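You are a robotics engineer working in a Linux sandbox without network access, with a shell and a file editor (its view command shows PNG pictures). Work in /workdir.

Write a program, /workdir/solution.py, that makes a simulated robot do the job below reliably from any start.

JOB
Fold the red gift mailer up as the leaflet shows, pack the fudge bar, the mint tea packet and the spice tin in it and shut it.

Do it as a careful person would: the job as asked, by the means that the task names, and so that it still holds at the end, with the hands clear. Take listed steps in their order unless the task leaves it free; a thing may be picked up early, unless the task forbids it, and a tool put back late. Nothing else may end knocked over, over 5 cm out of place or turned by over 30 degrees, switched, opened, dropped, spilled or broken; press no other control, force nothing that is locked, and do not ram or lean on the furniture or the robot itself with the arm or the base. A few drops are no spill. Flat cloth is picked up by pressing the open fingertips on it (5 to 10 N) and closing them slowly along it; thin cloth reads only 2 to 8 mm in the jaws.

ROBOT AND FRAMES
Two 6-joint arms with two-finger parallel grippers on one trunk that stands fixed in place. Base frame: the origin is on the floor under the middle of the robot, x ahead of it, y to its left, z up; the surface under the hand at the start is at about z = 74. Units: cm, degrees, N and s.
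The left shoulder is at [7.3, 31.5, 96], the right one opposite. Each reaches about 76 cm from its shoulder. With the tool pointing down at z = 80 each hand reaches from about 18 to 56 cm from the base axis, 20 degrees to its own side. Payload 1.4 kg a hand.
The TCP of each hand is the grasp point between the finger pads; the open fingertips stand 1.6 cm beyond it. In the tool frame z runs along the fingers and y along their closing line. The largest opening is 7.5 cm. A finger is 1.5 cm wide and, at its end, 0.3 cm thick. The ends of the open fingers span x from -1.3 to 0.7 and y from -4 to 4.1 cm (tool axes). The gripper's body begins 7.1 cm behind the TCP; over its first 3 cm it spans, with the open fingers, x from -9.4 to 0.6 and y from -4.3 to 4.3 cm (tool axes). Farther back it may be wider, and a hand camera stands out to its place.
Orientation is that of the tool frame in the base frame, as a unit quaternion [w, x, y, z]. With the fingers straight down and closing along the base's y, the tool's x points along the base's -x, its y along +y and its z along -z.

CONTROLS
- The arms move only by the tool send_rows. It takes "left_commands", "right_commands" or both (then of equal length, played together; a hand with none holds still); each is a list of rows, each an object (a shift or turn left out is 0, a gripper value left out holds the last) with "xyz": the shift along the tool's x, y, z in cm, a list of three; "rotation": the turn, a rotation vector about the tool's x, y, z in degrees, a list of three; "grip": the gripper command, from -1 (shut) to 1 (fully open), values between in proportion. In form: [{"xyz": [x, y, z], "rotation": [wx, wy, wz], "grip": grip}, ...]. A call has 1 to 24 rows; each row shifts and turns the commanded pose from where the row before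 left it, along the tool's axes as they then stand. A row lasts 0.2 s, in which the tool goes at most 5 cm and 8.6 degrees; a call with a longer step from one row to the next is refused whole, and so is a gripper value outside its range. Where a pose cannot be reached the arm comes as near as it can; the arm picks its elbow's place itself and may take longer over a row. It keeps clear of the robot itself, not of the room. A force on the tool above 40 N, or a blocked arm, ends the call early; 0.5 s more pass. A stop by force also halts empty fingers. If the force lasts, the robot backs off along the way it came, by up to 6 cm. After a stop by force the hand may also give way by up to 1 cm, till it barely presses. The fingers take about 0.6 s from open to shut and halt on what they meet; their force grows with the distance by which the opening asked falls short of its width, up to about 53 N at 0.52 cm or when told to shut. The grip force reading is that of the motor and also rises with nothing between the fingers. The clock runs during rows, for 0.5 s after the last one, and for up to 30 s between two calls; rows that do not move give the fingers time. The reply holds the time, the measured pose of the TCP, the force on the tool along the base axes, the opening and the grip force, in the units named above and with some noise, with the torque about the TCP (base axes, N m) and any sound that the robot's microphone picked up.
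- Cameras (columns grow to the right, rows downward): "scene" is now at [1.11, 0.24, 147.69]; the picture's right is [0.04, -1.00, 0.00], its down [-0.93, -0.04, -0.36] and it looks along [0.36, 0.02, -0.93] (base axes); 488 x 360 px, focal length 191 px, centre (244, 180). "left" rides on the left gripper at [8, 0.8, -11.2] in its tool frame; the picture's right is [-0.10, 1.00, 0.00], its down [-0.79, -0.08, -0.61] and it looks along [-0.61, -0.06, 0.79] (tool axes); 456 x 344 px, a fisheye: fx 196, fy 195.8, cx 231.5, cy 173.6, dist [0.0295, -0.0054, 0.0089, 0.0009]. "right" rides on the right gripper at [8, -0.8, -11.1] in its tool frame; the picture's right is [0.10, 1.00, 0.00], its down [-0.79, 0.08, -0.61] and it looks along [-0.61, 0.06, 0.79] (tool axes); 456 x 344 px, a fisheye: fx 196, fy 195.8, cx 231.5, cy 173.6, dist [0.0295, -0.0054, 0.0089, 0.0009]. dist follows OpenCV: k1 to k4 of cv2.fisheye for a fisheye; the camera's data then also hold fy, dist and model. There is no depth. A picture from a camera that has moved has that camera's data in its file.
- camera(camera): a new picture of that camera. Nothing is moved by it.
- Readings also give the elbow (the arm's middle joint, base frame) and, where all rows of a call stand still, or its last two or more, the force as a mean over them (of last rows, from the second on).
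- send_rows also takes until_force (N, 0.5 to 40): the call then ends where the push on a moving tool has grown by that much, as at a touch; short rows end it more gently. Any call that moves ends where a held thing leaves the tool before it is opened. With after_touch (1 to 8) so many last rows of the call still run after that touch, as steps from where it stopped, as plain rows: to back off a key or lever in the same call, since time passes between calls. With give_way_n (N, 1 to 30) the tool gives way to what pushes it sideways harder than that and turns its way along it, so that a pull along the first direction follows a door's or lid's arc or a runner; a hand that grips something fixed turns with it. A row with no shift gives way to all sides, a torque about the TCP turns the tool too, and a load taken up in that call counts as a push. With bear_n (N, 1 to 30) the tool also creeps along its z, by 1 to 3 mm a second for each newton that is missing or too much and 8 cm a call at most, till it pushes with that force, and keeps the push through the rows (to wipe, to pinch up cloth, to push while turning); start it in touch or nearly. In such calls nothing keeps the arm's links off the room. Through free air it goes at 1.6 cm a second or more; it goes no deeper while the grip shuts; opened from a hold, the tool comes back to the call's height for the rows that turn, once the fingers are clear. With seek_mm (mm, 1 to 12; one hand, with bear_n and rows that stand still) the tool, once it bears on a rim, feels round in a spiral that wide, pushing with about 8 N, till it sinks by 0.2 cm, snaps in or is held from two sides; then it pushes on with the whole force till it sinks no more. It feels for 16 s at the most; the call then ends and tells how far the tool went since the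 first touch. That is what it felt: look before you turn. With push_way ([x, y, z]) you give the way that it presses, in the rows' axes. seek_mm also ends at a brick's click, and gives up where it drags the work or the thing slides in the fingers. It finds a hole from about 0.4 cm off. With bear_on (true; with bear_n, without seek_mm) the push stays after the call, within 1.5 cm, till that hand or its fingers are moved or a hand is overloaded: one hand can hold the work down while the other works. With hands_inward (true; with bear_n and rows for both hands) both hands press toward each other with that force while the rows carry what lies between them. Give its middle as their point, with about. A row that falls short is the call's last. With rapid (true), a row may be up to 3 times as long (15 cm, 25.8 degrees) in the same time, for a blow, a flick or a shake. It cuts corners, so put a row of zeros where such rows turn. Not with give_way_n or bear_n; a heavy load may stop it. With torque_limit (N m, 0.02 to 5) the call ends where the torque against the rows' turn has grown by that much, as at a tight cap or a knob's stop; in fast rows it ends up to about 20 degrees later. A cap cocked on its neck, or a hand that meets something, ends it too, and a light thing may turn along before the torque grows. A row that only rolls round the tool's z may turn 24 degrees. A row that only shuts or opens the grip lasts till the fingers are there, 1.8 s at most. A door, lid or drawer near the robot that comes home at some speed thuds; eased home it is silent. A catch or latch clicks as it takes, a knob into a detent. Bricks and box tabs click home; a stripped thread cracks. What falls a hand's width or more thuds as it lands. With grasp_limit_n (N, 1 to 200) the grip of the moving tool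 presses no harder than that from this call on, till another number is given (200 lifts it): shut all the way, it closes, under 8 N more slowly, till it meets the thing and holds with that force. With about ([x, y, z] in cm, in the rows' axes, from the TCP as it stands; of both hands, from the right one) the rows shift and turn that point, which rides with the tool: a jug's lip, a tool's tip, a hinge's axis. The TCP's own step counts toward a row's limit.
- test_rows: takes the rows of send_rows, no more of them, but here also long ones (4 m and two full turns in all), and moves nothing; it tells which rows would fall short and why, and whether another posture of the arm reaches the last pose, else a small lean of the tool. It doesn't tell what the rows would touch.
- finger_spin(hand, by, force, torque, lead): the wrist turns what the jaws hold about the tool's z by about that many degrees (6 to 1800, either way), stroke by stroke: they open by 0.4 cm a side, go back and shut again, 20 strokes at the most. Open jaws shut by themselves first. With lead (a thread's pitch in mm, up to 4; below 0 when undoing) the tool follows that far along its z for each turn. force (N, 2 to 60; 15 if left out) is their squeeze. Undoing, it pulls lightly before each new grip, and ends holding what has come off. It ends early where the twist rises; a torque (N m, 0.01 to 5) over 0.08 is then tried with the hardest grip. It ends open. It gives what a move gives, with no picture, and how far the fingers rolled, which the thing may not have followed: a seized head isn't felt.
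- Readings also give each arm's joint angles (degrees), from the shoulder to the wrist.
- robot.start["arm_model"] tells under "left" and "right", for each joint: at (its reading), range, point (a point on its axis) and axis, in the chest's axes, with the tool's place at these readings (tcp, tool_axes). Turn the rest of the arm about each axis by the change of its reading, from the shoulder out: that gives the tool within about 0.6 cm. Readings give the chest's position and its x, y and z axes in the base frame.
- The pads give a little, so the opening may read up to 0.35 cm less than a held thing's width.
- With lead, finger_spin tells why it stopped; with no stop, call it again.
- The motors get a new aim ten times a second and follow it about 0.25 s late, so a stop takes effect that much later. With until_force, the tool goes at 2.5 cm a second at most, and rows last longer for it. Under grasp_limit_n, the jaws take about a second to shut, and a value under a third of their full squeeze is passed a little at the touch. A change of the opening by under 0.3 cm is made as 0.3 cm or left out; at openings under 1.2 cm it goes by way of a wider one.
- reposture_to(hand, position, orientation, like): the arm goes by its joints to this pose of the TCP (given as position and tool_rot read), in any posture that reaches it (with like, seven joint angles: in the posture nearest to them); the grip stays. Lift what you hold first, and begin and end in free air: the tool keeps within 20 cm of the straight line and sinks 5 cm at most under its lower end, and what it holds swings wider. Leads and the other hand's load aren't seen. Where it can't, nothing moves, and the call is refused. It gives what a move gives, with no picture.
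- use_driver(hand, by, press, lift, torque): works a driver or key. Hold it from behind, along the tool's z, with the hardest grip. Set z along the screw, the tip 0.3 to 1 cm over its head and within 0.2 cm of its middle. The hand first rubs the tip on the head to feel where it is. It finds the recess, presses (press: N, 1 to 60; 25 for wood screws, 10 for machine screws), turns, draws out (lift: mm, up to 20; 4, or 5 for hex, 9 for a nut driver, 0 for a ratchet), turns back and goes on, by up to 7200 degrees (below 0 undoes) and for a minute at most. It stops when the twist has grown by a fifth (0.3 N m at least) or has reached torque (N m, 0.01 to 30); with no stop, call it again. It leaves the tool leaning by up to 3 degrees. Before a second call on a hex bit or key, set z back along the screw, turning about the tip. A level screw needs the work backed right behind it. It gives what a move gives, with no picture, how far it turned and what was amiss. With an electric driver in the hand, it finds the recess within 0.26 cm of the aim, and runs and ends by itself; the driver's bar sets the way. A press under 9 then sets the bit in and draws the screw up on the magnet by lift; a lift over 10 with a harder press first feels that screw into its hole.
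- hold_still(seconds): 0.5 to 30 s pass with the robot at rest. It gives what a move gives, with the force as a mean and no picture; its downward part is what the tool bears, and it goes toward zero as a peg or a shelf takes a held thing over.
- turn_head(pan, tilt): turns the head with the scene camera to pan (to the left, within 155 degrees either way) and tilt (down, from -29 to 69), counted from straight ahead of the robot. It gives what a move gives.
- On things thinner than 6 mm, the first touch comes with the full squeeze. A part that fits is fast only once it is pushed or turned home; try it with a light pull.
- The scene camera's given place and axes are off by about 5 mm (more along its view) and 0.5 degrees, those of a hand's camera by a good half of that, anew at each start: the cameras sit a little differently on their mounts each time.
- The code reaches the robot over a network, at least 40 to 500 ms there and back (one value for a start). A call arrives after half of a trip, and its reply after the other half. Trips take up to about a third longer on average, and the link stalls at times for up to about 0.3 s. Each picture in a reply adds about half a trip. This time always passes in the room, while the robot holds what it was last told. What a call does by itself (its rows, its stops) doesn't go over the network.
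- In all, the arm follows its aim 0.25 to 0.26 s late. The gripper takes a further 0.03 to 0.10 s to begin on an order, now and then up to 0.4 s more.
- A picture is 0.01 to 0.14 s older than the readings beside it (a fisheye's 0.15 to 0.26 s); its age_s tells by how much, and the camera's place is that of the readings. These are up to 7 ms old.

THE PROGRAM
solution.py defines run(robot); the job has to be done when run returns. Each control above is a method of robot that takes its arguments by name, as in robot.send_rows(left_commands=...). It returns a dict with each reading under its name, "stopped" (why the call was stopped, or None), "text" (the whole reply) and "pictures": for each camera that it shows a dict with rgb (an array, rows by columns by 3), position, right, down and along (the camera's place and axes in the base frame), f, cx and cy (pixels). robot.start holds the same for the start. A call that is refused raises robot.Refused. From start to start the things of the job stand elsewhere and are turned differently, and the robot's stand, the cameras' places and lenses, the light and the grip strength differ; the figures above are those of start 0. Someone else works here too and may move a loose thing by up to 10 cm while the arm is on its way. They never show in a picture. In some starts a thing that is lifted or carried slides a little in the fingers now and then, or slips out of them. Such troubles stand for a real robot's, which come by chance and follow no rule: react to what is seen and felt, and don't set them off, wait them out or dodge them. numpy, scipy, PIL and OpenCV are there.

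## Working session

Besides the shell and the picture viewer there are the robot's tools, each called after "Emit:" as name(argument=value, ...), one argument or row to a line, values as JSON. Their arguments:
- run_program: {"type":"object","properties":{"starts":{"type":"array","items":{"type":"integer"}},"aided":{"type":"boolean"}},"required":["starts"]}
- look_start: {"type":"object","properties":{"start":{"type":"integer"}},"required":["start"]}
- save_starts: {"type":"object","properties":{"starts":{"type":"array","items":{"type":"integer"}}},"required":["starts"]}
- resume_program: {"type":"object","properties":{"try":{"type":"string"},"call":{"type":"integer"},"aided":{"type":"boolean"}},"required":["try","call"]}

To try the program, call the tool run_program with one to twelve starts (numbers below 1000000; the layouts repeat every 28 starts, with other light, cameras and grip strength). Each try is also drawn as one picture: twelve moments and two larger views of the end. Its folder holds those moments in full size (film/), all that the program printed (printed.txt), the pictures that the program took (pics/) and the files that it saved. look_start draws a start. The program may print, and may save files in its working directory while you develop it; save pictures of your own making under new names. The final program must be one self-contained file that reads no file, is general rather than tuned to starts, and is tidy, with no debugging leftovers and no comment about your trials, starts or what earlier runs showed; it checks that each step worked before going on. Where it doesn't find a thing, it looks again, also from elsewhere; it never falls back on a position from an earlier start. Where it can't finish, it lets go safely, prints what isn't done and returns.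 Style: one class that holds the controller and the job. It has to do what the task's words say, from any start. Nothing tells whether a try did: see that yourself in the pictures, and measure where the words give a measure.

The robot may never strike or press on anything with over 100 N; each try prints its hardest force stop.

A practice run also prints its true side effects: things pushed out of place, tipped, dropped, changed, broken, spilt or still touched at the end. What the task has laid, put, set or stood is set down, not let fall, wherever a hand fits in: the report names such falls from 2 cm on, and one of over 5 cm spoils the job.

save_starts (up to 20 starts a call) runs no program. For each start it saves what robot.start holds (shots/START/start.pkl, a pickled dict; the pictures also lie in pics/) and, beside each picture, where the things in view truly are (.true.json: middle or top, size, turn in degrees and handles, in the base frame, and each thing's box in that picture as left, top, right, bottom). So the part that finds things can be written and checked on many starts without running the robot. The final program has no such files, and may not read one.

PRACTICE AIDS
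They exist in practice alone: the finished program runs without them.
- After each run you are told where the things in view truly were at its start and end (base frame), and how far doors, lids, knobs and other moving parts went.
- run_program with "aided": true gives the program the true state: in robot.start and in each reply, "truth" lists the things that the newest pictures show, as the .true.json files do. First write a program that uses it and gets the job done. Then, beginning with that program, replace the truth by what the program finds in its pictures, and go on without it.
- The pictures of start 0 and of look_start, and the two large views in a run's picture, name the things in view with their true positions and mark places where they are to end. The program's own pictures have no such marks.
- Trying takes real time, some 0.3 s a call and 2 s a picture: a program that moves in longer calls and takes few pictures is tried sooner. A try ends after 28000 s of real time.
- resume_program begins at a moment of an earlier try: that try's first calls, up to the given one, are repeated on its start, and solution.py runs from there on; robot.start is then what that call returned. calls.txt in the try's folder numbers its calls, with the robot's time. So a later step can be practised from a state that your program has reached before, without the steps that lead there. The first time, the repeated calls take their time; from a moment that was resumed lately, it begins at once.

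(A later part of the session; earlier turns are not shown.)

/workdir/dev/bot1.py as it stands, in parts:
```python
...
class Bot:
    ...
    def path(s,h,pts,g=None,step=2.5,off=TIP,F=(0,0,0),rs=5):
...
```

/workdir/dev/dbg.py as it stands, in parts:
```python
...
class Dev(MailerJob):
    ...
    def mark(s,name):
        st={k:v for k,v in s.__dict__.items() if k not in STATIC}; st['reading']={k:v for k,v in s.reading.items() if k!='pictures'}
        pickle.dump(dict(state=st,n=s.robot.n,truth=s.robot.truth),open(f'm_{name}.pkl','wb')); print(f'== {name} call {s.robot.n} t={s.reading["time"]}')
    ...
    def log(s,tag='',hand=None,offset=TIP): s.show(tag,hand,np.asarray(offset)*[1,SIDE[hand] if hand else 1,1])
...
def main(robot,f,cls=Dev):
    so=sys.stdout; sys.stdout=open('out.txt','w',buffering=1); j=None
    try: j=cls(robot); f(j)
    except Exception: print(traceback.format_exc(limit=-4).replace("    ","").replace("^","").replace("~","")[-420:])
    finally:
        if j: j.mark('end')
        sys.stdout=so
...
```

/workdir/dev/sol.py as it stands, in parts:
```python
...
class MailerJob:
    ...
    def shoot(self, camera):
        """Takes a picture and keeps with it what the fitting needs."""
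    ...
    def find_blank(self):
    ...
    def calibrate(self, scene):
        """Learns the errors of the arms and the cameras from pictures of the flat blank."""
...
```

```bash
cd /workdir; cat src/40_fold.py src/60_shut.py
```

```text
    # ---------------------------------------------------------------- holding and lifting panels

    def hold(self, hand, x, y, rot, grip=-1, force=21., above=8.):
        """Pins the mailer to the table with the fingertips, no harder than the soft arm can bear."""
        self.travel(hand, dict(at=(x, y, above), rot=rot), offset=NOSE, grip=grip)
        p, tool, points, axes = self.chain(hand, self.goal[hand])
        levers = cross(axes, p + tool @ NOSE - above * UP - points)
        force = min(force, 11.3 / np.linalg.norm(levers.T @ (levers[:, 2] * (1 / STIFFNESS + GIVE))))
        self.work(hand, dict(at=(x, y, 1.2)), dict(at=(x, y, .3), pace=.5), dict(push=(0, 0, -force)), offset=NOSE)
        self.pinned[hand] = -force * UP, NOSE
        self.log(f'hold {force:.0f}', hand, NOSE)

    def unhold(self, hand, above=8.):
        self.pinned.pop(hand, None)
        x, y, _ = self.local(hand, NOSE)
        self.work(hand, dict(at=(x, y, .5)), dict(at=(x, y, above)), offset=NOSE)

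    def wait(self, seconds):
        self.reading = self.robot.hold_still(seconds=seconds)

    def seat(self, hand, edge, outward, rot, offset, force):
        """Sets a fingertip on the table and presses it on a flat panel's edge, to lift that by friction."""
        start = edge + .9 * outward
        self.travel(hand, dict(at=start + [0, 0, 5], rot=rot), offset=offset, grip=1)
        self.work(hand, dict(at=start + [0, 0, .8]), dict(at=start, pace=.4), dict(push=(0, 0, -5), rows=2),
                  dict(at=edge, push=-3 * outward - 4 * UP, rows=3), dict(push=-force * outward - 6 * UP, rows=3),
                  dict(push=-force * outward, rows=2), offset=offset)
        self.log('seated', hand, offset)

    def hook_stop(self, edge, axes, side, moment, reach, depth, tilt):
        """Where a finger goes to bear on the far edge of a panel that turns about x: on its pad, or, steeper, its tip.

        side is 1 for a panel behind its crease and -1 for one in front, reach its length and tilt the pad's lean.
        """
        along = side * axes[:, 1]
        slope = np.degrees(np.arctan2(along[2], side * along[1])) % 360
        if 85 - tilt < slope < 300:
            return dict(at=edge - depth * along, push=moment / (reach - depth) * axes[:, 2], pace=1.2)
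        down, rise = np.array([0, -side * np.tan(np.radians(tilt)), -1]), np.radians(tilt + 10)
        force = moment / reach / np.sin(np.radians(slope) + rise)
        return dict(at=edge + down * np.clip(edge[2] - .1, 0, depth), pace=1,
                    push=min(force, 7) * np.array([0, -side * np.cos(rise), np.sin(rise)]))

    # ---------------------------------------------------------------- front and back walls

    def wing_stop(self, back, load=1., tip=0., moment=22.):
        """The stop that holds the back wall at an angle by the root of a wing, with the base tipped forward."""
        edge, axes = bent('lid', (9.9, 22.85, 0), back=back, lid=self.angle('lid') + 9 * load)
        pivot, tipped = np.array([0, -5.65, 0]), about((1, 0, 0), tip)
        stop = self.hook_stop(pivot + tipped @ (edge - pivot), tipped @ axes, 1, moment * load, 17.4, 2, 5)
        return dict(stop, rot=about(UP, -np.interp(stop['at'][1], (10, 21), (0, 20))) @ aim(0, 40, 5))

    def hook_wing(self, hand):
        stop = self.wing_stop(self.angle('back'), 0)
        behind = stop['at'] + [.8, 2, 0]
        self.travel(hand, dict(at=behind + [6, -1, 3], rot=stop['rot']), offset=FAR_PAD, grip=1)
        self.work(hand, dict(at=behind, pace=1.2), stop, offset=FAR_PAD)

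    def leave_wing(self, hand, stops):
        """Lets the lid back along some stops, and draws the hand off to the side."""
        stops = [dict(stop, push=(0, 0, 0), pace=2) for stop in stops]
        last = stops[-1]['at']
        self.work(hand, *stops, dict(at=last + [1, 1.5, 0]), dict(at=last + [9, 1.5, 3]), offset=FAR_PAD)

    def crease_back(self, hand, force=6.):
        """Lifts the lid by friction on a wing's edge, so that its creases keep a bend."""
        self.hold(OTHER[hand], 0, -2.5, aim(0, 35))
        self.look()
        edge, outward = np.array([10.2, 22.66, 0]), heading(70.3)
        self.seat(hand, edge, outward, about(UP, -20) @ aim(0, 40, 5), FAR_PAD, force)
        path = [bent('lid', edge, back=angle, lid=.4 * angle) for angle in (2, 5, 9, 14, 20, 26, 32, 38)]
        self.work(hand, *[dict(at=at, push=-force * axes @ outward + axes[:, 2], pace=.7) for at, axes in path], offset=FAR_PAD)
        self.log('lifted', hand, FAR_PAD)
        self.wait(3)
        at = self.local(hand, FAR_PAD)
        self.work(hand, dict(at=at + [0, 1, 0]), dict(at=at + [4, 2, 0]), dict(at=at + [12, 0, 2]), offset=FAR_PAD)
        self.look()
        self.unhold(OTHER[hand])

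    def crease_front(self, hand):
        """Pins the front wall and tips the rest of the blank up, so that the front crease keeps a bend."""
        self.hold(OTHER[hand], 0, -7.8, aim(0, 25))
        self.look()
        back = self.angle('back')
        self.hook_wing(hand)
        self.work(hand, self.wing_stop(back + 8, .5), *[self.wing_stop(back + 16, 1, tip, 16) for tip in range(0, 46, 9)],
                  offset=FAR_PAD)
        self.log('tipped', hand, FAR_PAD)
        self.wait(4)
        self.work(hand, self.wing_stop(back + 8, .5, 25, 16), offset=FAR_PAD)
        self.unhold(OTHER[hand])
        self.leave_wing(hand, [self.wing_stop(back, 0, tip) for tip in (15, 7, 0)])
        self.log('down', hand, FAR_PAD)

    def front_stop(self, angle, moment=22.):
        edge, axes = bent('front', (4, -12.95, 0), front=angle)
        return self.hook_stop(edge, axes, -1, moment, 7.3, 1.7, 12)

    def fold_front(self, hand, target):
        """Sweeps the front wall well past upright, since it springs back."""
        self.hold(OTHER[hand], 4, 3.6, aim(0, 35, 8))
        self.look()
        start = self.angle('front')
        first = self.front_stop(start)['at']
        self.travel(hand, dict(at=first + [0, -1.8, 6], rot=aim(0, 25, -12)), offset=NEAR_PAD, grip=1)
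        self.work(hand, dict(at=first + [0, -1.8, 0], pace=1), dict(at=first, pace=.6),
                  *[self.front_stop(angle) for angle in np.linspace(start + 5, target, 14)], offset=NEAR_PAD)
        self.log('over', hand, NEAR_PAD)
        self.wait(8)
        self.log('held', hand, NEAR_PAD)
        stops = [self.front_stop(angle, 0) for angle in np.linspace(target, 55, 6)]
        self.work(hand, *stops, dict(at=stops[-1]['at'] + [3, -1, 7]), dict(at=(20, -10, 14)), offset=NEAR_PAD)
        self.look()
        self.unhold(OTHER[hand], 10)

    def sweep_wing(self, hand, target):
        start = self.angle('back')
        self.hook_wing(hand)
        self.work(hand, self.wing_stop(start + 6, .5), *[self.wing_stop(angle) for angle in np.linspace(start + 14, target, 10)],
                  offset=FAR_PAD)
        self.log('swept', hand, FAR_PAD)

    def raise_back(self, hand, target=72):
        """Sweeps the back wall up by a wing, as far as the lid keeps clear of a hand on the base."""
        self.hold(OTHER[hand], 4, -1.5, aim(0, 35), above=10)
        self.look()
        self.sweep_wing(hand, target)
        self.wait(3)
        self.leave_wing(hand, [self.wing_stop(angle, 0) for angle in np.linspace(target, .5 * target, 6)])
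        self.look()
        self.unhold(OTHER[hand], 10)

    def back_stop(self, angle, moment=24.):
        at, axes = bent('back', (7, 11.7, -.3), back=angle)
        return dict(at=at, push=moment / 6 * axes[:, 2], pace=1)

    def fold_back(self, hand, target=158):
        """Sweeps the back wall over by a wing, then slides down onto the wall itself and presses it nearly flat."""
        self.hold(OTHER[hand], 20.6, 0, aim(-90), grip=.2, force=26)
        self.look()
        self.sweep_wing(hand, 130)
        at, axes = bent('lid', (7, 19, -.3), back=132, lid=self.angle('lid') + 9)
        self.work(hand, dict(self.wing_stop(130), pad=NOSE), dict(at=at, push=1.8 * axes[:, 2], pace=1), self.back_stop(134),
                  offset=FAR_PAD)
        self.log('slid', hand, NOSE)
        self.work(hand, *[self.back_stop(angle) for angle in np.linspace(140, target, 4)], offset=NOSE)
        self.log('over', hand, NOSE)
        self.wait(8)
        self.look()
        stops = [dict(self.back_stop(angle, 0), rot=aim(0, 45, lean)) for angle, lean in ((145, 5), (130, 8), (115, 15))]
        self.work(hand, *stops, dict(self.back_stop(115), at=stops[-1]['at'] + [4, 0, 0], push=(0, 0, 0)), offset=NOSE)
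        self.log('back', hand, NOSE)
        self.work(hand, dict(at=(17, 5, 7)), dict(at=(22, 3, 10), rot=aim(0, 40)), offset=NOSE)
        self.look()
        self.unhold(OTHER[hand], 10)

    # ---------------------------------------------------------------- ears and sides

    def take_front(self, hand, force=14., latched=False):
        """Holds the mailer by its front wall, upright and pressed on the table."""
        rot, y = aim(0, 38, self.angle('front') - 87 if latched else -3), bent('front', (0, -11.5, 0), front=self.angle('front'))[0][1]
        self.travel(hand, dict(at=(18, y, 14), rot=rot), dict(at=(4, y, 9.5), rot=rot), grip=.2)
        self.work(hand, dict(at=(3.2, y, 4.2), pace=1.2), dict(at=(3.2, -5.6 if latched else -5.9, 4.2), pace=.5))
        self.set_grip(hand, -1, grasp_limit_n=200)
        self.work(hand, dict(push=(0, 0, -force)))
        self.pinned[hand] = -force * UP, TIP
        self.log(f"front held {self.reading[hand + '_gripper_width']}", hand)

    def leave_front(self, hand):
        self.pinned.pop(hand)
        x, y, z = self.local(hand)
        self.work(hand, dict(at=(x, y, z)))
        self.set_grip(hand, .2)
        self.work(hand, dict(at=(x + 1, y - .5, 9.5)), dict(at=(18, y, 14)))

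    def ear_stop(self, wall, angle, force=1.8):
        """The finger bears low on the ear, where it hardly bends the wall back."""
        side, height = -1 if wall == 'front' else 1, np.interp(angle, (60, 130), (2.5, 1.1))
        at, axes = bent(wall + '_ear', (12.9, side * (5.65 + height), -.6), **{wall: self.angle(wall), wall + '_ear': angle})
        yaw = np.interp(angle, (60, 150), (0, -24) if wall == 'back' else (0, -6))
        return dict(at=at, rot=about(UP, yaw) @ aim(-90, 60), push=force * (axes[:, 2] - .3 * UP), pace=1)

    def fold_ear(self, hand, wall, target=150):
        """Pokes an ear round, well into the box, since it springs back."""
        start = self.angle(f'{hand} {wall} ear')
        first = self.ear_stop(wall, start - 8, 0)
        first['at'] += [0, (-1 if wall == 'front' else 1) * (1.5 - 1.5 * np.sin(np.radians(min(start, 0)))), 0]
        self.travel(hand, dict(first, at=first['at'] + [7, 0, 3]), grip=-1)
        self.work(hand, dict(first, pace=1.5), *[self.ear_stop(wall, angle) for angle in np.linspace(start, target, 11)])
        self.log('over', hand)
        self.wait(6)
        self.log('held', hand)
        stops = [dict(self.ear_stop(wall, angle, 0), pace=2) for angle in np.linspace(target - 20, 75, 4)]
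        self.work(hand, *stops, dict(at=stops[-1]['at'] + [9, 0, 3]))
        self.log('left', hand)

    def crease_side(self, hand, target=57., force=7., y=-3.):
        """Lifts a side's far edge by friction, so that it stays high enough for a finger to get under."""
        def stop(angle, along, across):
            at, axes = bent('inner', (24.2, y, .1), top=.27 * angle, inner=.73 * angle)
            return dict(at=at, rot=aim(-90, 9, -angle / 4), push=across * axes[:, 2] - along * axes[:, 0], pace=.6)

        pad = np.array([.1, -3.75, 1.6])
        self.seat(hand, np.array([24.2, y, 0]), np.array([1, 0, 0]), aim(-90, 9), pad, force)
        self.work(hand, *[stop(angle, np.interp(angle, (20, 55), (force, 3)), 1.9) for angle in np.linspace(4, target, 9)], offset=pad)
        self.log('lifted', hand, pad)
        self.wait(3)
        self.work(hand, *[dict(stop(angle, 0, 0), pace=1.5) for angle in (.7 * target, .4 * target)], offset=pad)
        self.work(hand, dict(at=self.local(hand, pad) + [8, 0, 1]), dict(at=(33, y, 8)), offset=pad)

    def straighten_back(self, hand):
        """Pushes the back wall upright again, where its crease's friction keeps it."""
        rot, behind = about(UP, 8) @ aim(-90, 60), bent('back', (0, 11, -3), back=self.angle('back'))[0][1]
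        self.travel(hand, dict(at=(17, behind, 6), rot=rot), grip=-1)
        self.work(hand, dict(at=(7.3, behind, 4.5), pace=2), dict(at=(7.3, 6.4, 4.5), pace=.7))
        self.log('straight', hand)
        self.work(hand, dict(at=(7.3, 8.3, 4.5)), dict(at=(17, 8.3, 6)))

    def roll_side(self, hand, y=-2.3):
        """Raises an outer wall, then rolls its inner wall over between the fingers and squeezes it home."""
        def under(outer, radius):
            at, axes = bent('outer', (9.33 + radius, y, -.2), outer=outer)
            return dict(at=at, push=14 / radius * axes[:, 2], pace=.9)

        def over(roll, top, radius, lean, width=0.):
            way, face = heading(90 + roll)[[0, 2, 1]], heading(roll)[[0, 2, 1]]
            at = np.array([9.33, y, 7.45]) + .68 * heading(90 + top)[[0, 2, 1]] + radius * way + CARD / 2 * face
            width = max(width, (9.55 - at[0]) / np.cos(np.radians(lean)))
            return dict(at=at, rot=aim(-90, lean, -21), pad=np.array([0, width / 2, 1.6]), pace=.7,
                        push=-face * np.interp(roll, (10, 35), (2, 15 / (radius + .6))) * [roll < 90, 0, 1])

        self.travel(hand, dict(at=(29, y, 3), rot=aim(-90, 55, -20)), grip=-1)
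        self.work(hand, dict(at=(25, y, .9)), dict(at=(19, y, 1.1), pace=1.5))
        self.log('under', hand)
        self.work(hand, *[under(*stage) for stage in ((25, 8), (38, 6.5), (50, 6), (62, 6), (75, 6), (87, 6.5))])
        self.log('up', hand)
        last = TIP
        for stage in ((8, 0, 1.5, 55, 3), (35, 20, 1.6, 50, 3.5), (55, 38, 1.6, 42, 3.5), (75, 55, 1.6, 32, 3.5),
                      (100, 75, 1.7, 20), (120, 85, 2.2, 12), (135, 88, 3.5, 8), (150, 88, 4.5, 3, 3.3)):
            stop = over(*stage)
            self.work(hand, stop, offset=last)
            last = stop['pad']
            self.log(f"{stage[0]} {self.reading[hand + '_gripper_width']}", hand, last)
        self.work(hand, dict(at=(8.2, -1.3, 1.1), rot=aim(-90, 0, -21), pace=.6))
        self.set_grip(hand, -1, grasp_limit_n=30)
        self.work(hand, dict(at=(8.6, -1.3, 1.1), rows=6))
        self.log(f"squeezed {self.reading[hand + '_gripper_width']}", hand)

    def latch_side(self, hand, pinch=7., force=22.):
        """A gentle pinch brings the tabs over their slots, and a press on the ridge clicks them home."""
        self.set_grip(hand, -.3)
        self.work(hand, dict(at=(8.7, -1.3, 2.2), rot=aim(-90, 0, -21)))
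        self.set_grip(hand, -1, grasp_limit_n=pinch)
        self.wait(1.5)
        self.log(f"pinched {self.reading[hand + '_gripper_width']}", hand)
        x = self.local(hand)[0] + .1
        self.set_grip(hand, -.3, grasp_limit_n=200)
        self.log('open', hand)
        self.work(hand, dict(at=(x, -1.3, 9.5)), dict(at=(x, -.5, 9.5), grip=-1, rows=4), dict(at=(x, -.5, 7.8), pace=.6),
                  dict(push=(0, 0, -force), rows=6))
        self.log(f"pressed {self.reading.get('heard')}", hand)
        self.work(hand, dict(at=(x, -.5, 8)), dict(at=(x + 1, -1.5, 11)), dict(at=(22, -4, 13)))

    # ---------------------------------------------------------------- wings, flap and lid

    def fold_wing(self, hand, target=172):
        """Sweeps a wing round, flat on the lid, since it springs back. The lid gives way forward, then backward."""
        def stop(angle, force=1.3):
            given = max(rest, -14) + 6
            lid = np.interp(angle, (0, 25, 100, 170), (rest + 2, given, given, min(rest, -12) - 8)) if force else rest
            at, axes = bent('wing', (np.interp(angle, (100, 150), (12.3, 13)), 19, -.6), back=self.angle('back'), lid=lid, wing=angle)
            return dict(at=at, rot=about(UP, np.interp(angle, (20, 140), (-5, -44))) @ aim(-120, 68), push=force * axes[:, 2], pace=1)

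        start, rest = self.angle(hand + ' wing'), self.angle('lid')
        first = stop(start - 28, 0)
        self.travel(hand, dict(first, at=first['at'] + [7, 0, 0]), grip=-1)
        self.work(hand, dict(first, pace=1.5), *[stop(angle) for angle in np.linspace(start, target, 12)])
        self.log('over', hand)
        self.wait(5)
        stops = [dict(stop(angle), push=(0, 0, 0), pace=2) for angle in np.linspace(target - 20, 75, 4)]
        self.work(hand, *stops, dict(at=stops[-1]['at'] + [12, -2, 2]))
        self.expect(8, **{hand + ' wing': 100, 'lid': -15})
        self.log('left', hand)

    def lid_point(self, lean, flap, reach, depth=CARD / 2):
        """A point on the flap (reach above 0) or on the lid, by its distance from their crease, and that panel's axes.

        lean is the lid's angle forward from upright.
        """
        back = self.angle('back')
        return bent('flap' if reach > 0 else 'lid', (3.5, 23.91 + reach, depth), back=back, lid=lean + 90 - back, flap=flap)

    def lid_lean(self):
        return self.angle('back') + self.angle('lid') - 90

    def bend_flap(self, hand, lean=-55., flap=125.):
        """Grips the tuck flap and turns it forward while the lid gives way backward."""
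        def stop(lean, flap, reach=3., force=0.):
            normal = self.lid_point(lean, 0, -1)[1]
            return dict(at=self.lid_point(lean, flap, reach)[0], rot=aim(0, 50, -lean - flap), pace=1,
                        push=-force * (normal[:, 2] + .5 * normal[:, 1]))

        start = self.lid_lean(), self.angle('flap')
        first = stop(*start)
        self.travel(hand, dict(first, at=first['at'] + [17, 0, 2]), grip=.3)
        self.work(hand, dict(first, at=first['at'] + [6, 0, 1.5], pace=2), first)
        self.set_grip(hand, -1, grasp_limit_n=30)
        self.log(f"flap held {self.reading[hand + '_gripper_width']}", hand)
        self.work(hand, *[stop(*angles, 3, min(i, 3)) for i, angles in enumerate(np.linspace(start, (lean, flap), 9))])
        self.log('bent', hand)
        self.wait(5)
        rest = .62 * (lean + 7), .62 * (flap - 7)
        self.work(hand, *[stop(*angles) for angles in np.linspace((lean, flap), rest, 4)[1:]])
        self.set_grip(hand, 0)
        self.work(hand, dict(at=stop(*rest, 5)['at'] + [15, 0, 0], pace=2))
        self.expect(8, lid=rest[0] + 3, flap=rest[1] - 5)
        self.log('left', hand)

    def straddle(self, lean, flap, tilt, slack, reach, force=0.):
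        """The front fingertip on the flap and the other finger behind the lid, with the tool tilted forward."""
        rot = aim(0, 48, -tilt)
        front = self.lid_point(lean, flap, reach, 0)[0]
        crease = self.lid_point(lean, flap, 0, 0)[0]
        depth = max(0, (crease - front) @ heading(90 + tilt)[[2, 0, 1]])
        width = (front - crease) @ rot[:, 1] + depth * np.tan(np.radians(max(lean - tilt, 0))) + slack
        return dict(at=front, rot=rot, pad=np.array([.4, np.clip(width, .3, 7.5) / 2, 1.5]), push=-force * UP, pace=.7)

    def catch_flap(self, hand):
        """Presses the flap down on the wings, so that lid and flap make a wedge between the fingers."""
        lean, flap = self.lid_lean(), self.angle('flap')
        first = self.straddle(lean, flap - 20, 0, 3, 5.5)
        self.travel(hand, dict(first, at=first['at'] + [13, 0, 1]), offset=first['pad'], grip=first['pad'][1] / 1.875 - 1)
        self.work(hand, dict(first, pace=1.5), self.straddle(.7 * lean, flap + 2, -3, 2, 5.2, 1),
                  self.straddle(-4, 86, -5, 1.5, 4.7, 2.5), self.straddle(-3, 102, -8, .5, 4.3, 3.5), self.wedge(0), offset=first['pad'])
        self.log(f"w {self.reading[hand + '_gripper_width']}", hand, WEDGE)

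    def wedge(self, lean):
        return dict(self.straddle(lean, 123, max(lean - 33, -8), 0, 3.9, 3.5), pad=WEDGE)

    def shut_lid(self, hand):
        """Leads the wedge down until the flap is behind the front wall, then presses the lid home."""
        for lean in (10, 20, 30, 40, 48, 56, 65):
            stop = self.wedge(lean)
            self.work(hand, stop, offset=WEDGE)
            self.log(f"w {self.reading[hand + '_gripper_width']}", hand, WEDGE)
            if abs(self.local(hand, WEDGE)[2] - stop['at'][2] - .4) > 1.4:
                raise Trouble('the lid does not follow')
        wide = np.array([.4, -3.5, 1.5])
        self.work(hand, dict(rot=aim(0, 48, -3), pad=wide, push=(0, 0, -2.5), rows=8), offset=WEDGE * [1, -1, 1])
        self.work(hand, *[dict(at=self.lid_point(lean, 100, -4.2, 0)[0], push=(0, 0, -2.5), pace=.6) for lean in (72, 81, 90)],
                  dict(push=(0, 0, -8), rows=6), offset=wide)
        self.log('pressed', hand, wide)
        self.work(hand, dict(at=self.local(hand, wide) + [0, 0, .5]), dict(at=(6, 0, 13), pace=1), dict(at=(20, 0, 14)), offset=wide)
```

```bash
cd /workdir; cat dev/dbg.py dev/dry.py dev/clr.py dev/exp.py solution.py; cat dev/build.sh res.sh last.sh
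```

```text
import sys,os,pickle,glob,time,copy,traceback,importlib
import sol
from sol import *
from PIL import Image
np.set_printoptions(precision=2,suppress=True,linewidth=200)
TN={'front wall':'front','back wall':'back','lid':'lid','tuck flap':'flap'}
for h in HANDS: TN.update({f'{h} front ear':f'{h} front ear',f'{h} back ear':f'{h} back ear',f'{h} lid wing':f'{h} wing',f'{h} outer wall':f'{h} outer',f'{h} wall top':f'{h} top',f'{h} inner wall':f'{h} inner'})
SHORT={n:''.join(w[0] for w in n.split()) if ' ' in n else n for n in NAMES}
STATIC=('robot','panel_map','edge_points','edge_normals','edge_panels','moved_by')
def overlay(j,view,x=None,scale=2):
    x=j.x if x is None else x
    im=cv2.resize(view['rgb'],None,fx=scale,fy=scale,interpolation=cv2.INTER_CUBIC)
    pts,pan,px,n,sil=j.visible_edges(view,x,*j.unfold(x)[:2])
    for p,s in zip(px,sil): cv2.circle(im,tuple(int(v) for v in (p+.5)*scale),1,(0,255,0) if s else (0,255,255),-1)
    cs,_=cv2.findContours(cv2.resize(view['clear'],None,fx=scale,fy=scale),cv2.RETR_LIST,cv2.CHAIN_APPROX_SIMPLE); cv2.drawContours(im,cs,-1,(60,60,255),1)
    return im
class Spy:
    def __init__(s,robot): s.r=robot; s.start=robot.start; s.Refused=robot.Refused; s.n=0; s.job=None; s.truth={}; s.marks=[]; s.see(robot.start)
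    def see(s,r):
        for t in r.get('truth') or []:
            n=t['name'].replace('red gift mailer','').strip() or 'box'; s.truth[TN.get(n,n)]=dict(t,n=s.n)
    def __getattr__(s,k):
        f=getattr(s.r,k)
        def g(**kw):
            r=f(**kw); s.n+=1; s.see(r); s.last=r
            for key in r:
                if not key.startswith(('left_','right_','chest','head','text','truth','time','stopped','pictures','taken')) and 'allow a turn' not in key and 'stops so far' not in key: print('NOTE',s.n,key,str(r[key])[:200])
            for l in r['text'].split(chr(10)):
                if any(w in l.lower() for w in ('click','sound','thud','heard','crack','snap')): print('SOUND',s.n,l[:160])
            if r.get('stopped'): print('STOP',s.n,r['stopped'])
            return r
        return g
class Dev(MailerJob):
    def __init__(s,robot):
        spy=Spy(robot)
        if robot.start.get('time',1)>0.01 or 'arm_model' not in robot.start:
            src=pickle.load(open('/workdir/dev/resume.pkl','rb')); s.pinned={}; s.__dict__.update(src['state']); spy.n=src['n']; spy.truth=src['truth']; spy.see(robot.start); s.robot=spy; s.build_model()
            if 'left_position' in robot.start: assert np.abs(np.array(robot.start['right_position'])-s.reading['right_position']).max()<1.5,'wrong resume state'
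        else: MailerJob.__init__(s,spy)
    def mark(s,name):
        st={k:v for k,v in s.__dict__.items() if k not in STATIC}; st['reading']={k:v for k,v in s.reading.items() if k!='pictures'}
        pickle.dump(dict(state=st,n=s.robot.n,truth=s.robot.truth),open(f'm_{name}.pkl','wb')); print(f'== {name} call {s.robot.n} t={s.reading["time"]}')
    def shoot(s,c):
        v=MailerJob.shoot(s,c); n=f'p{s.robot.n:03d}_{c}'; Image.fromarray(v['rgb']).save(n+'.png')
        pickle.dump(dict(view={k:w for k,w in v.items() if k not in('light','red','redness','clear')},x=s.x.copy(),cov=s.cov.copy(),truth=copy.deepcopy(s.robot.truth),n=s.robot.n),open(n+'.pkl','wb')); return v
    def play(s,routes,**kw):
        MailerJob.play(s,routes,**kw)
        for h,rows in routes.items():
            q=s.read_joints(h); c=s.solve(h,*s.commanded[h],q)[0]
            with open('track.pkl','ab') as f: pickle.dump(dict(h=h,n=s.robot.n,goal=s.goal[h],true=s.joints(h),q=q,cmd=c,way=s.last_way[h],F=s.force[h],qs=np.array([r[0] for r in rows]),z=s.point(h)[2]),f)
    def log(s,tag='',hand=None,offset=TIP): s.show(tag,hand,np.asarray(offset)*[1,SIDE[hand] if hand else 1,1])
    def peek(s,*cams):
        for c in cams: s.shoot(c)
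    def sync(s):
        s.tx=getattr(s,'tx',s.x).copy(); s.tx[6:22]=s.x[6:22]; x=s.true_state(); s.x[6:22]=x[6:22]; s.x[3:5]=x[3:5]*(np.hypot(*x[3:5])>.03); s.x[2]=x[2]*(np.hypot(*x[3:5])>.03)
        if not hasattr(s,'bias'): s.bias=s.x[[0,1,5]]-x[[0,1,5]]; s.bias[2]=(s.bias[2]+np.pi)%(2*np.pi)-np.pi
        s.x[[0,1,5]]=x[[0,1,5]]+s.bias
    def look(s,*a,**k): s.peek('scene'); s.sync(); s.log('look')
    def true_state(s):
        from scipy.optimize import least_squares
        T={k:t for k,t in s.robot.truth.items() if t['n']==s.robot.n}; T['box']=s.robot.truth['box']; x=getattr(s,'tx',s.x).copy(); t=T['box']; x[:2]=t['centre'][:2]; x[5]=np.radians(t['yaw']); x[2:5]=0
        for k in CREASE:
            if k in T and 'now' in T[k]: x[CREASE[k]]=np.radians(T[k]['now'])
        def res(d):
            y=x.copy(); y[:22]+=d; R,S,_=s.unfold(y); o=[d[:6]*[1,1,.1,1,1,10],[d[CREASE[k]]*(100 if k in T else .05) for k in CREASE]]
            for i,n in enumerate(NAMES):
                k='box' if i==0 else n
                if k in T:
                    P=np.array(PANELS[n][3]); o.append(R[i]@np.r_[(P.min(0)+P.max(0))/2,.15]+S[i]-T[k]['centre'])
            return np.concatenate(o)
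        x[:22]+=least_squares(res,np.zeros(22),loss='soft_l1',f_scale=.2,max_nfev=15).x; s.tx=x; kids={k:[n for i,n in enumerate(NAMES) if s.moved_by[i,NAMES.index(k)]] for k in CREASE}
        s.stale={k for k in CREASE if not any(n in T for n in kids[k])}; return x
    def show(s,tag='',hand=None,offset=TIP):
        T=s.robot.truth; t=T.get('box'); f=lambda v:','.join('%.1f'%a for a in v); o,B=s.frame(); out=f'{s.robot.n} {tag}'
        if hand:
            p,R=s.chain(hand,s.goal[hand])[:2]; out+=f" d {f((p+R@offset-o)@B)} at {f((s.point(hand,offset)-o)@B)} F {','.join('%.0f'%a for a in np.array(s.reading[hand+'_wrist_force'])@B)}"
        if t: x=np.degrees(s.true_state()); out+=f" | {f(t['centre'])} {t['yaw']:.0f} t{t['tilt']} "+' '.join(f"{SHORT[k]}={x[CREASE[k]]:.0f}{'?' if k in s.stale else ''}" for k in CREASE if abs(x[CREASE[k]])>1.5)
        print(out)
def main(robot,f,cls=Dev):
    so=sys.stdout; sys.stdout=open('out.txt','w',buffering=1); j=None
    try: j=cls(robot); f(j)
    except Exception: print(traceback.format_exc(limit=-4).replace("    ","").replace("^","").replace("~","")[-420:])
    finally:
        if j: j.mark('end')
        sys.stdout=so
def offline(start=0):
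    class R: pass
    r=R(); r.start=pickle.load(open(f'/workdir/shots/{start}/start.pkl','rb')); return MailerJob(r)
def loadview(j,f):
    d=pickle.load(open(f,'rb')); j.x=d['x']; j.cov=d['cov']; return j.develop(d['view']),d
# dry run: ideal arms, reports clearances for each play() call
from clr import *
class Dry(MailerJob):
    def __init__(s,start=12):
        class R: pass
        r=R(); r.start=pickle.load(open(f'/workdir/shots/{start}/start.pkl','rb')); s.ready=False; MailerJob.__init__(s,r); s.ready=True
        s.width={h:7.5 for h in HANDS}; s.cq=dict(s.goal); s.tag=''; s.D=[]; s.quiet=True; s.state=None; s.ignore=()
        s.park(*HANDS); s.quiet=False
    def joints(s,h): return s.goal[h] if s.ready else MailerJob.joints(s,h)
    def read_joints(s,h): return s.goal[h] if s.ready else MailerJob.read_joints(s,h)
    def look(s,*a,**k): pass
    def wait(s,t): pass
    def log(s,tag='',*a):
        if not s.quiet: print('  --',tag)
    def send(s,poses,**k):
        for h,r in poses[-1].items():
            if r[2] is not None: s.width[h]=3.75*(r[2]+1)
    def snap(s,tag=''): s.D.append(picture(s,{h:hand_parts(s,h,s.goal[h],s.width[h]) for h in HANDS},tag))
    def play(s,routes,**k):
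        n=max(len(r) for r in routes.values()); worst={}
        def note(kind,P,Q,lim,i):
            for a,A in P.items():
                for b,B in Q.items():
                    if np.any(A.min(0)-B.max(0)>lim) or np.any(B.min(0)-A.max(0)>lim): continue
                    d=gjk(A,B); key=f'{kind}{a}/{SHORT.get(b,b)}'
                    if d<lim:
                        w=worst.setdefault(key,[d,i,i]); w[0]=min(w[0],d); w[2]=i
        for i in range(n):
            for h,rows in routes.items():
                q,g,F,off=rows[min(i,len(rows)-1)]; p,R=s.command(h,q,F,off); s.cq[h],miss=s.solve(h,p,R,q)
                if g is not None: s.width[h]=3.75*(g+1)
                L=s.arms[h]['limits']; m=np.degrees(np.minimum(s.cq[h]-L[:,0],L[:,1]-s.cq[h]))
                if m.min()<3: w=worst.setdefault(f'{h[0]}:limit J{m.argmin()+1}',[m.min(),i,i]); w[2]=i
                dev=np.linalg.norm(p-s.chain(h,q)[0])
                if dev>13.2: w=worst.setdefault(f'{h[0]}:deviation',[dev,i,i]); w[2]=i
            if s.quiet or (i%2 and i<n-1): continue
            if s.state: s.state(i/(max(n-1,1)))
            A={h:hand_parts(s,h,s.goal[h],s.width[h]) for h in HANDS}; C={h:hand_parts(s,h,s.cq[h],s.width[h]) for h in HANDS}
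            note('LR ',A['left'],A['right'],1.5,i); note('CMD ',C['left'],C['right'],3,i); P=panels(s)
            for h in routes:
                if h in s.pinned and len(routes)>1: continue
                note(h[0]+':',{k:v for k,v in A[h].items() if k[0]!='f' or k=='fore'},{**P,**TAB},1,i); note(h[0]+':cmd ',C[h],{'plat':TAB['plat']},3.5,i)
                note(h[0]+':',{k:v for k,v in A[h].items() if k in('f+','f-')},{k:v for k,v in P.items() if SHORT[k] not in s.ignore and (v[:,2].max()>TABLE+.5)},.5,i)
        if not s.quiet: print(f"{'+'.join(h[0] for h in routes)} {n}:",'; '.join(f'{k} {d:.1f}@{a}-{b}' for k,(d,a,b) in sorted(worst.items(),key=lambda t:t[1][0])[:7]))
# offline clearance checks and drawings
from dbg import *
from scipy.spatial import ConvexHull
def gjk(A,B):
    # distance between convex point sets (Frank-Wolfe with exact small solves)
    from scipy.optimize import nnls
    D=(A[:,None]-B[None]).reshape(-1,3); M=np.vstack([D.T,1e3*np.ones(len(D))]); w,_=nnls(M,np.array([0,0,0,1e3])); return np.linalg.norm(D.T@w/w.sum())
def hand_parts(j,h,q,width):
    p,R,pts,ax=j.chain(h,q); P={n:p+H@R.T for n,H in zip(['f+','f-','rail','motor','cam'],j.hand_hulls(width))}
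    ball=np.array([v for v in np.vstack([np.eye(3),-np.eye(3),unit(np.array([(a,b,c) for a in(-1,1) for b in(-1,1) for c in(-1,1)]))])])
    C=pts[5]+ax[5]*((pts[4]-pts[5])@ax[5]); d=ax[4]*np.sign((ax[4]*[1,1,0])@(C-pts[0])+ax[4][2]*5); u=unit(np.cross(d,ax[2])); w=np.cross(d,u)
    ring=np.array([np.cos(a)*u+np.sin(a)*w for a in np.arange(8)*np.pi/4])
    P['j5']=np.vstack([C+3*d+3.3*ring,C+9.3*d+3.3*ring]); E=pts[3]+ax[3]*((C-pts[3])@ax[3]); P['wrist']=np.vstack([E+4.5*ball,C+3.6*ball])
    P['fore']=np.vstack([pts[2]+ax[3]*((C-pts[2])@ax[3])+4.8*ball,E+4.5*ball]); return P
def panels(j,x=None):
    rots,shifts,_=j.unfold(j.x if x is None else x)
    return {n:np.array([(a,b,z) for a,b in PANELS[n][3] for z in(0,CARD)])@rots[i].T+shifts[i] for i,n in enumerate(NAMES)}
def near(P,Q,lim=1.5):
    o=[]
    for a,A in P.items():
        for b,B in Q.items():
            if np.any(A.min(0)-B.max(0)>lim) or np.any(B.min(0)-A.max(0)>lim): continue
            d=gjk(A,B)
            if d<lim: o.append((d,a,SHORT.get(b,b)))
    return ' '.join(f'{a}/{b}:{d:.1f}' for d,a,b in sorted(o)[:7])
def setbox(j,x=38,y=0,yaw=-90,**ang):
    j.x[:]=0; j.x[:2]=x,y; j.x[5]=np.radians(yaw); inv={v:k for k,v in SHORT.items()}
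    for k,v in ang.items(): j.x[CREASE[inv[k]]]=np.radians(v)
def pose(j,h,at,rot,offset=TIP):
    s=j.placed(h,dict(at=at,rot=rot)); return j.posture(h,s['at'],s['rot'],np.asarray(offset)*[1,SIDE[h],1])
TAB={'table':np.array([(x,y,z) for x in(15,90) for y in(-70,70) for z in(70,74)],float),'plat':np.array([(x,y,z) for x in(-10,15) for y in(-40,40) for z in(86,91)],float)}
def check(j,tag,hands,lim=1.2,draw=None):
    # hands: {hand:(at,rot,offset,width[,push])}
    parts={}; cmd={}; out=tag
    for h,(at,rot,off,w,*push) in hands.items():
        q=pose(j,h,at,rot,off)
        if q is None: out+=f' | {h} UNREACH'; continue
        parts[h]=cmd[h]=hand_parts(j,h,q,w); out+=f' | {h[0]} q{np.degrees(q[2:]).round().astype(int).tolist()} '+near(parts[h],{**panels(j),**TAB},lim)
        if push:
            p,R,pts,ax=j.chain(h,q); F=j.placed(h,dict(push=push[0]))['push']; t=cross(ax,p+R@(np.array(off)*[1,SIDE[h],1])-pts)@F; qc=q+t*(1/STIFFNESS+GIVE); cmd[h]=hand_parts(j,h,qc,w)
            L=j.arms[h]['limits']
            if np.any(qc<L[:,0]) or np.any(qc>L[:,1]): out+=f' LIMIT{np.degrees(qc).round().astype(int).tolist()}'
            n=near(cmd[h],{'plat':TAB['plat']},2); out+=' cmd:'+n if n else ''
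    if len(parts)==2: out+=' | LR '+near(parts['left'],parts['right'],2.5)[:40]+' | cmd '+near(cmd['left'],cmd['right'],2.5)[:40]
    print(out)
    if draw is not None: draw.append(picture(j,parts,tag))
def picture(j,parts,tag='',sc=7):
    o,B=j.frame(); ims=[]
    for ax,(u,v,cy) in enumerate((((1,0,0),(0,0,1),.85),((0,1,0),(0,0,1),.85),((1,0,0),(0,1,0),.55))):
        im=np.full((300,380,3),255,np.uint8); M=B@np.array([u,v],float).T
        f=lambda P:np.round(((P-o)@M)*[sc,-sc]+[190,300*cy]).astype(np.int32)
        for n,P in panels(j).items(): cv2.polylines(im,[cv2.convexHull(f(P))],True,(220,0,0),1,cv2.LINE_AA)
        for h,ps in parts.items():
            for n,P in ps.items(): cv2.polylines(im,[cv2.convexHull(f(P))],True,(0,130,0) if h=='left' else (0,0,220),1,cv2.LINE_AA)
        cv2.putText(im,tag if ax==0 else '',(3,12),0,.45,(0,0,0)); ims.append(im)
    return np.hstack(ims)
def save(draw): Image.fromarray(np.vstack(draw)).save('/workdir/v/a.png')
from dbg import *
def trial(j,h,tag,*a,**k):
    try: return trial1(j,h,tag,*a,**k)
    except Trouble as e: print(tag,e)
def trial1(j,h,tag,e,n,rot,off,N,names,grip=1,top=1.6,lead=1.2,step=.3,press=1):
    e=np.array([*e,0.]); n=np.array([*n,0.]); off=np.array(off); T=j.robot.truth
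    j.travel(h,dict(at=e+lead*n+[0,0,4],rot=rot),offset=off,grip=grip)
    j.work(h,dict(at=e+lead*n+[0,0,1]),dict(at=e+lead*n+[0,0,-.4],pace=.5),offset=off); z0=j.local(h,off)[2]
    j.work(h,dict(at=e+[0,0,z0-.15]),dict(push=-N*n+[0,0,-2]),dict(push=-N*n+[0,0,-press],rows=3),dict(push=-N*n+[0,0,-1.5]),offset=off,pace=.4); p=j.local(h,off); out=f'{tag} z0 {z0:.2f} edge {(p-e)@n:.2f} z {p[2]:.2f}:'
    for z in np.arange(step,top+.01,step):
        j.work(h,dict(at=p+[0,0,z],push=-N*n),offset=off); q=j.local(h,off)
        out+=f' [{(q-p)@n:.1f} {q[2]-p[2]:.1f} '+'/'.join('%.0f'%T[k]['now'] for k in names)+']'
        if (q-p)@n<-1.2: break
    j.work(h,dict(at=q+[0,0,.3]),dict(at=e+2*n+[0,0,q[2]+.5]),dict(at=e+2*n+[0,0,4]),offset=off)
    print(out,'rest','/'.join('%.0f'%T[k]['now'] for k in names),T['box']['centre'],T['box']['yaw']); return sum(T[k]['now'] for k in names)
import sys; sys.path.insert(0,'/workdir/dev')
from exp import *
def job(j):
    j.take_front('left',latched=True); j.look(); j.mark('o')
    j.shut_lid('right'); j.park('right'); j.look(); j.wait(10); j.look()
def run(robot): main(robot,job)
#!/bin/bash
cat /workdir/src/[0-9]*.py > /workdir/dev/sol.py
#!/bin/bash
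# usage: res.sh run mark : choose the state for resume_program
cp /workdir/runs/$1/m_$2.pkl /workdir/dev/resume.pkl; python3 -c "
import pickle; print('$1 call',pickle.load(open('/workdir/dev/resume.pkl','rb'))['n'])"
#!/bin/bash
# usage: last.sh [cols scale [glob]] : prints out.txt of all runs of the newest call
n=$(ls /workdir/runs | tail -1 | cut -c1-3)
for d in /workdir/runs/${n}_*; do cd $d; echo "# $(basename $d)"; python3 /workdir/dev/brief.py out.txt | cut -c1-${W:-220} | tail -${T:-70}; grep -A30 Traceback printed.txt; done
[ -n "$1" ] && python3 /workdir/dev/mont.py $1 $2 ${3:-p[0-9]*.png}
```

```bash
cd /workdir; ls -ld --time-style=full-iso start0 runs/001* runs/020* runs/040* runs/070* ; ls shots | head -40 | tr '\n' ' '; ls shots/0 shots/0/pics; cat shots/0/pics/000_scene.true.json | head -c 1500
```

```text
drwxr-xr-x 4 agent agent 4096 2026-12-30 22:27:03.531498885 +0000 runs/020_start18
drwxr-xr-x 4 agent agent 4096 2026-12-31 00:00:42.411704251 +0000 runs/040_start12
drwxr-xr-x 4 agent agent 4096 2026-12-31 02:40:17.892054227 +0000 runs/070_start12
drwxr-xr-x 3 agent agent 4096 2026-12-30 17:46:58.306183256 +0000 start0
0 1 10 11 12 13 14 15 16 17 18 19 2 20 21 22 23 24 25 26 27 3 4 5 6 7 8 9 shots/0:
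pics
start.pkl

shots/0/pics:
000_left.json
000_left.png
000_left.true.json
000_right.json
000_right.png
000_right.true.json
000_scene.json
000_scene.png
000_scene.true.json
{"time_s": 0.0, "things": [{"name": "red gift mailer", "centre": [32.0, 9.2, 74.1], "size": [18.6, 11.3, 0.3], "yaw": -108.0, "tilt": 0, "foot_top_z": [74.0, 74.3], "box": [198, 154, 250, 191]}, {"name": "fudge bar", "centre": [42.1, 36.6, 74.9], "size": [8.5, 4.2, 1.8], "yaw": 139.0, "tilt": 0, "foot_top_z": [74.0, 75.8], "box": [152, 138, 174, 158]}, {"name": "red gift mailer inside", "top": [32.4, 9.0, 74.3], "size": [14.2, 8.6], "yaw": -108.0}, {"name": "mint tea packet", "centre": [54.6, 30.0, 74.9], "size": [7.0, 4.8, 1.8], "yaw": -149.0, "tilt": 0, "foot_top_z": [74.0, 75.8], "box": [175, 116, 190, 133]}, {"name": "spice tin", "centre": [58.2, -20.1, 74.9], "size": [5.4, 5.4, 1.8], "yaw": -178.0, "tilt": 0, "foot_top_z": [74.0, 75.8], "box": [285, 117, 298, 128]}, {"name": "red gift mailer right outer wall", "centre": [28.0, -3.2, 74.1], "moves": "turns", "axis": [-0.95, 0.31, 0.0], "pivot": [29.1, 0.3, 74.1], "now": -0.0, "shut_open": [90.0, 0.0], "box": [240, 168, 266, 198]}, {"name": "red gift mailer right wall top", "centre": [26.8, -7.0, 74.1], "moves": "turns", "axis": [-0.95, 0.31, 0.0], "pivot": [26.9, -6.7, 74.1], "now": 0.0, "shut_open": [90.0, 0.0], "box": [258, 174, 267, 197]}, {"name": "red gift mailer right inner wall", "centre": [25.6, -10.7, 74.1], "handles": [[24.7, -13.4, 74.1]], "moves": "turns", "axis": [-0.95, 0.31, 0.0], "pivot": [26.7, -7.3, 74.1], "now": 0.0, "shut_open": [90.0, 0.0], "box": [259, 174, 284, 203]}, {"name": "red gift mailer rightls: cannot access 'runs/001*': No such file or directory
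```

View /workdir/start0/pics/000_scene.png

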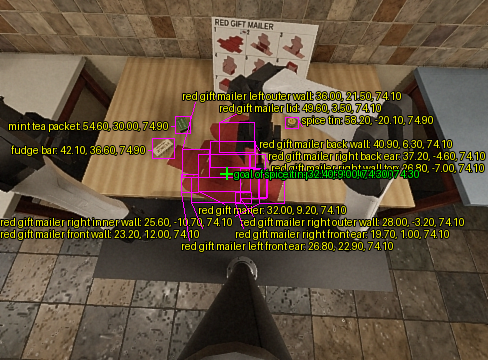

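```bash
cd /workdir; bash dev/build.sh; cat > solution.py <<'E'
import sys; sys.path.insert(0,'/workdir/dev')
from exp import *
def job(j):
    v=j.find_blank(); j.log('found'); print('est',j.x[:2],np.degrees(j.x[5]))
    for pan,tilt in ((30,55),(-30,55),(0,45),(0,68)):
        j.reading=j.robot.turn_head(pan=pan,tilt=tilt); j.shoot('scene')
    j.reading=j.robot.turn_head(pan=0,tilt=60)
    j.mark('found')
    views,res=j.calibrate(v); print('share',res['share'],'est',j.x[:3],np.degrees(j.x[3:6]),np.degrees(j.x[22:34]))
    j.shoot('scene'); j.mark('cal')
def run(robot): main(robot,job)
E
ls runs | head -30 | tr '\n' ' '; du -sh runs; df -h /workdir | tail -1
```

```text
003_start0 004_start0 005_start9 006_start12 007_start12 008_start12 009_start12 010_start12 011_start12 012_start12 013_start12 014_start12 014_start20 015_start18 016_start18 017_start18 017_start23 017_start7 018_start18 019_start18 020_start18 021_start12 022_start12 023_start12 024_start12 025_start12 026_start12 027_start12 028_start12 029_start12 744M	runs
/dev/vda        252G  2.2G   79G   3% /
```

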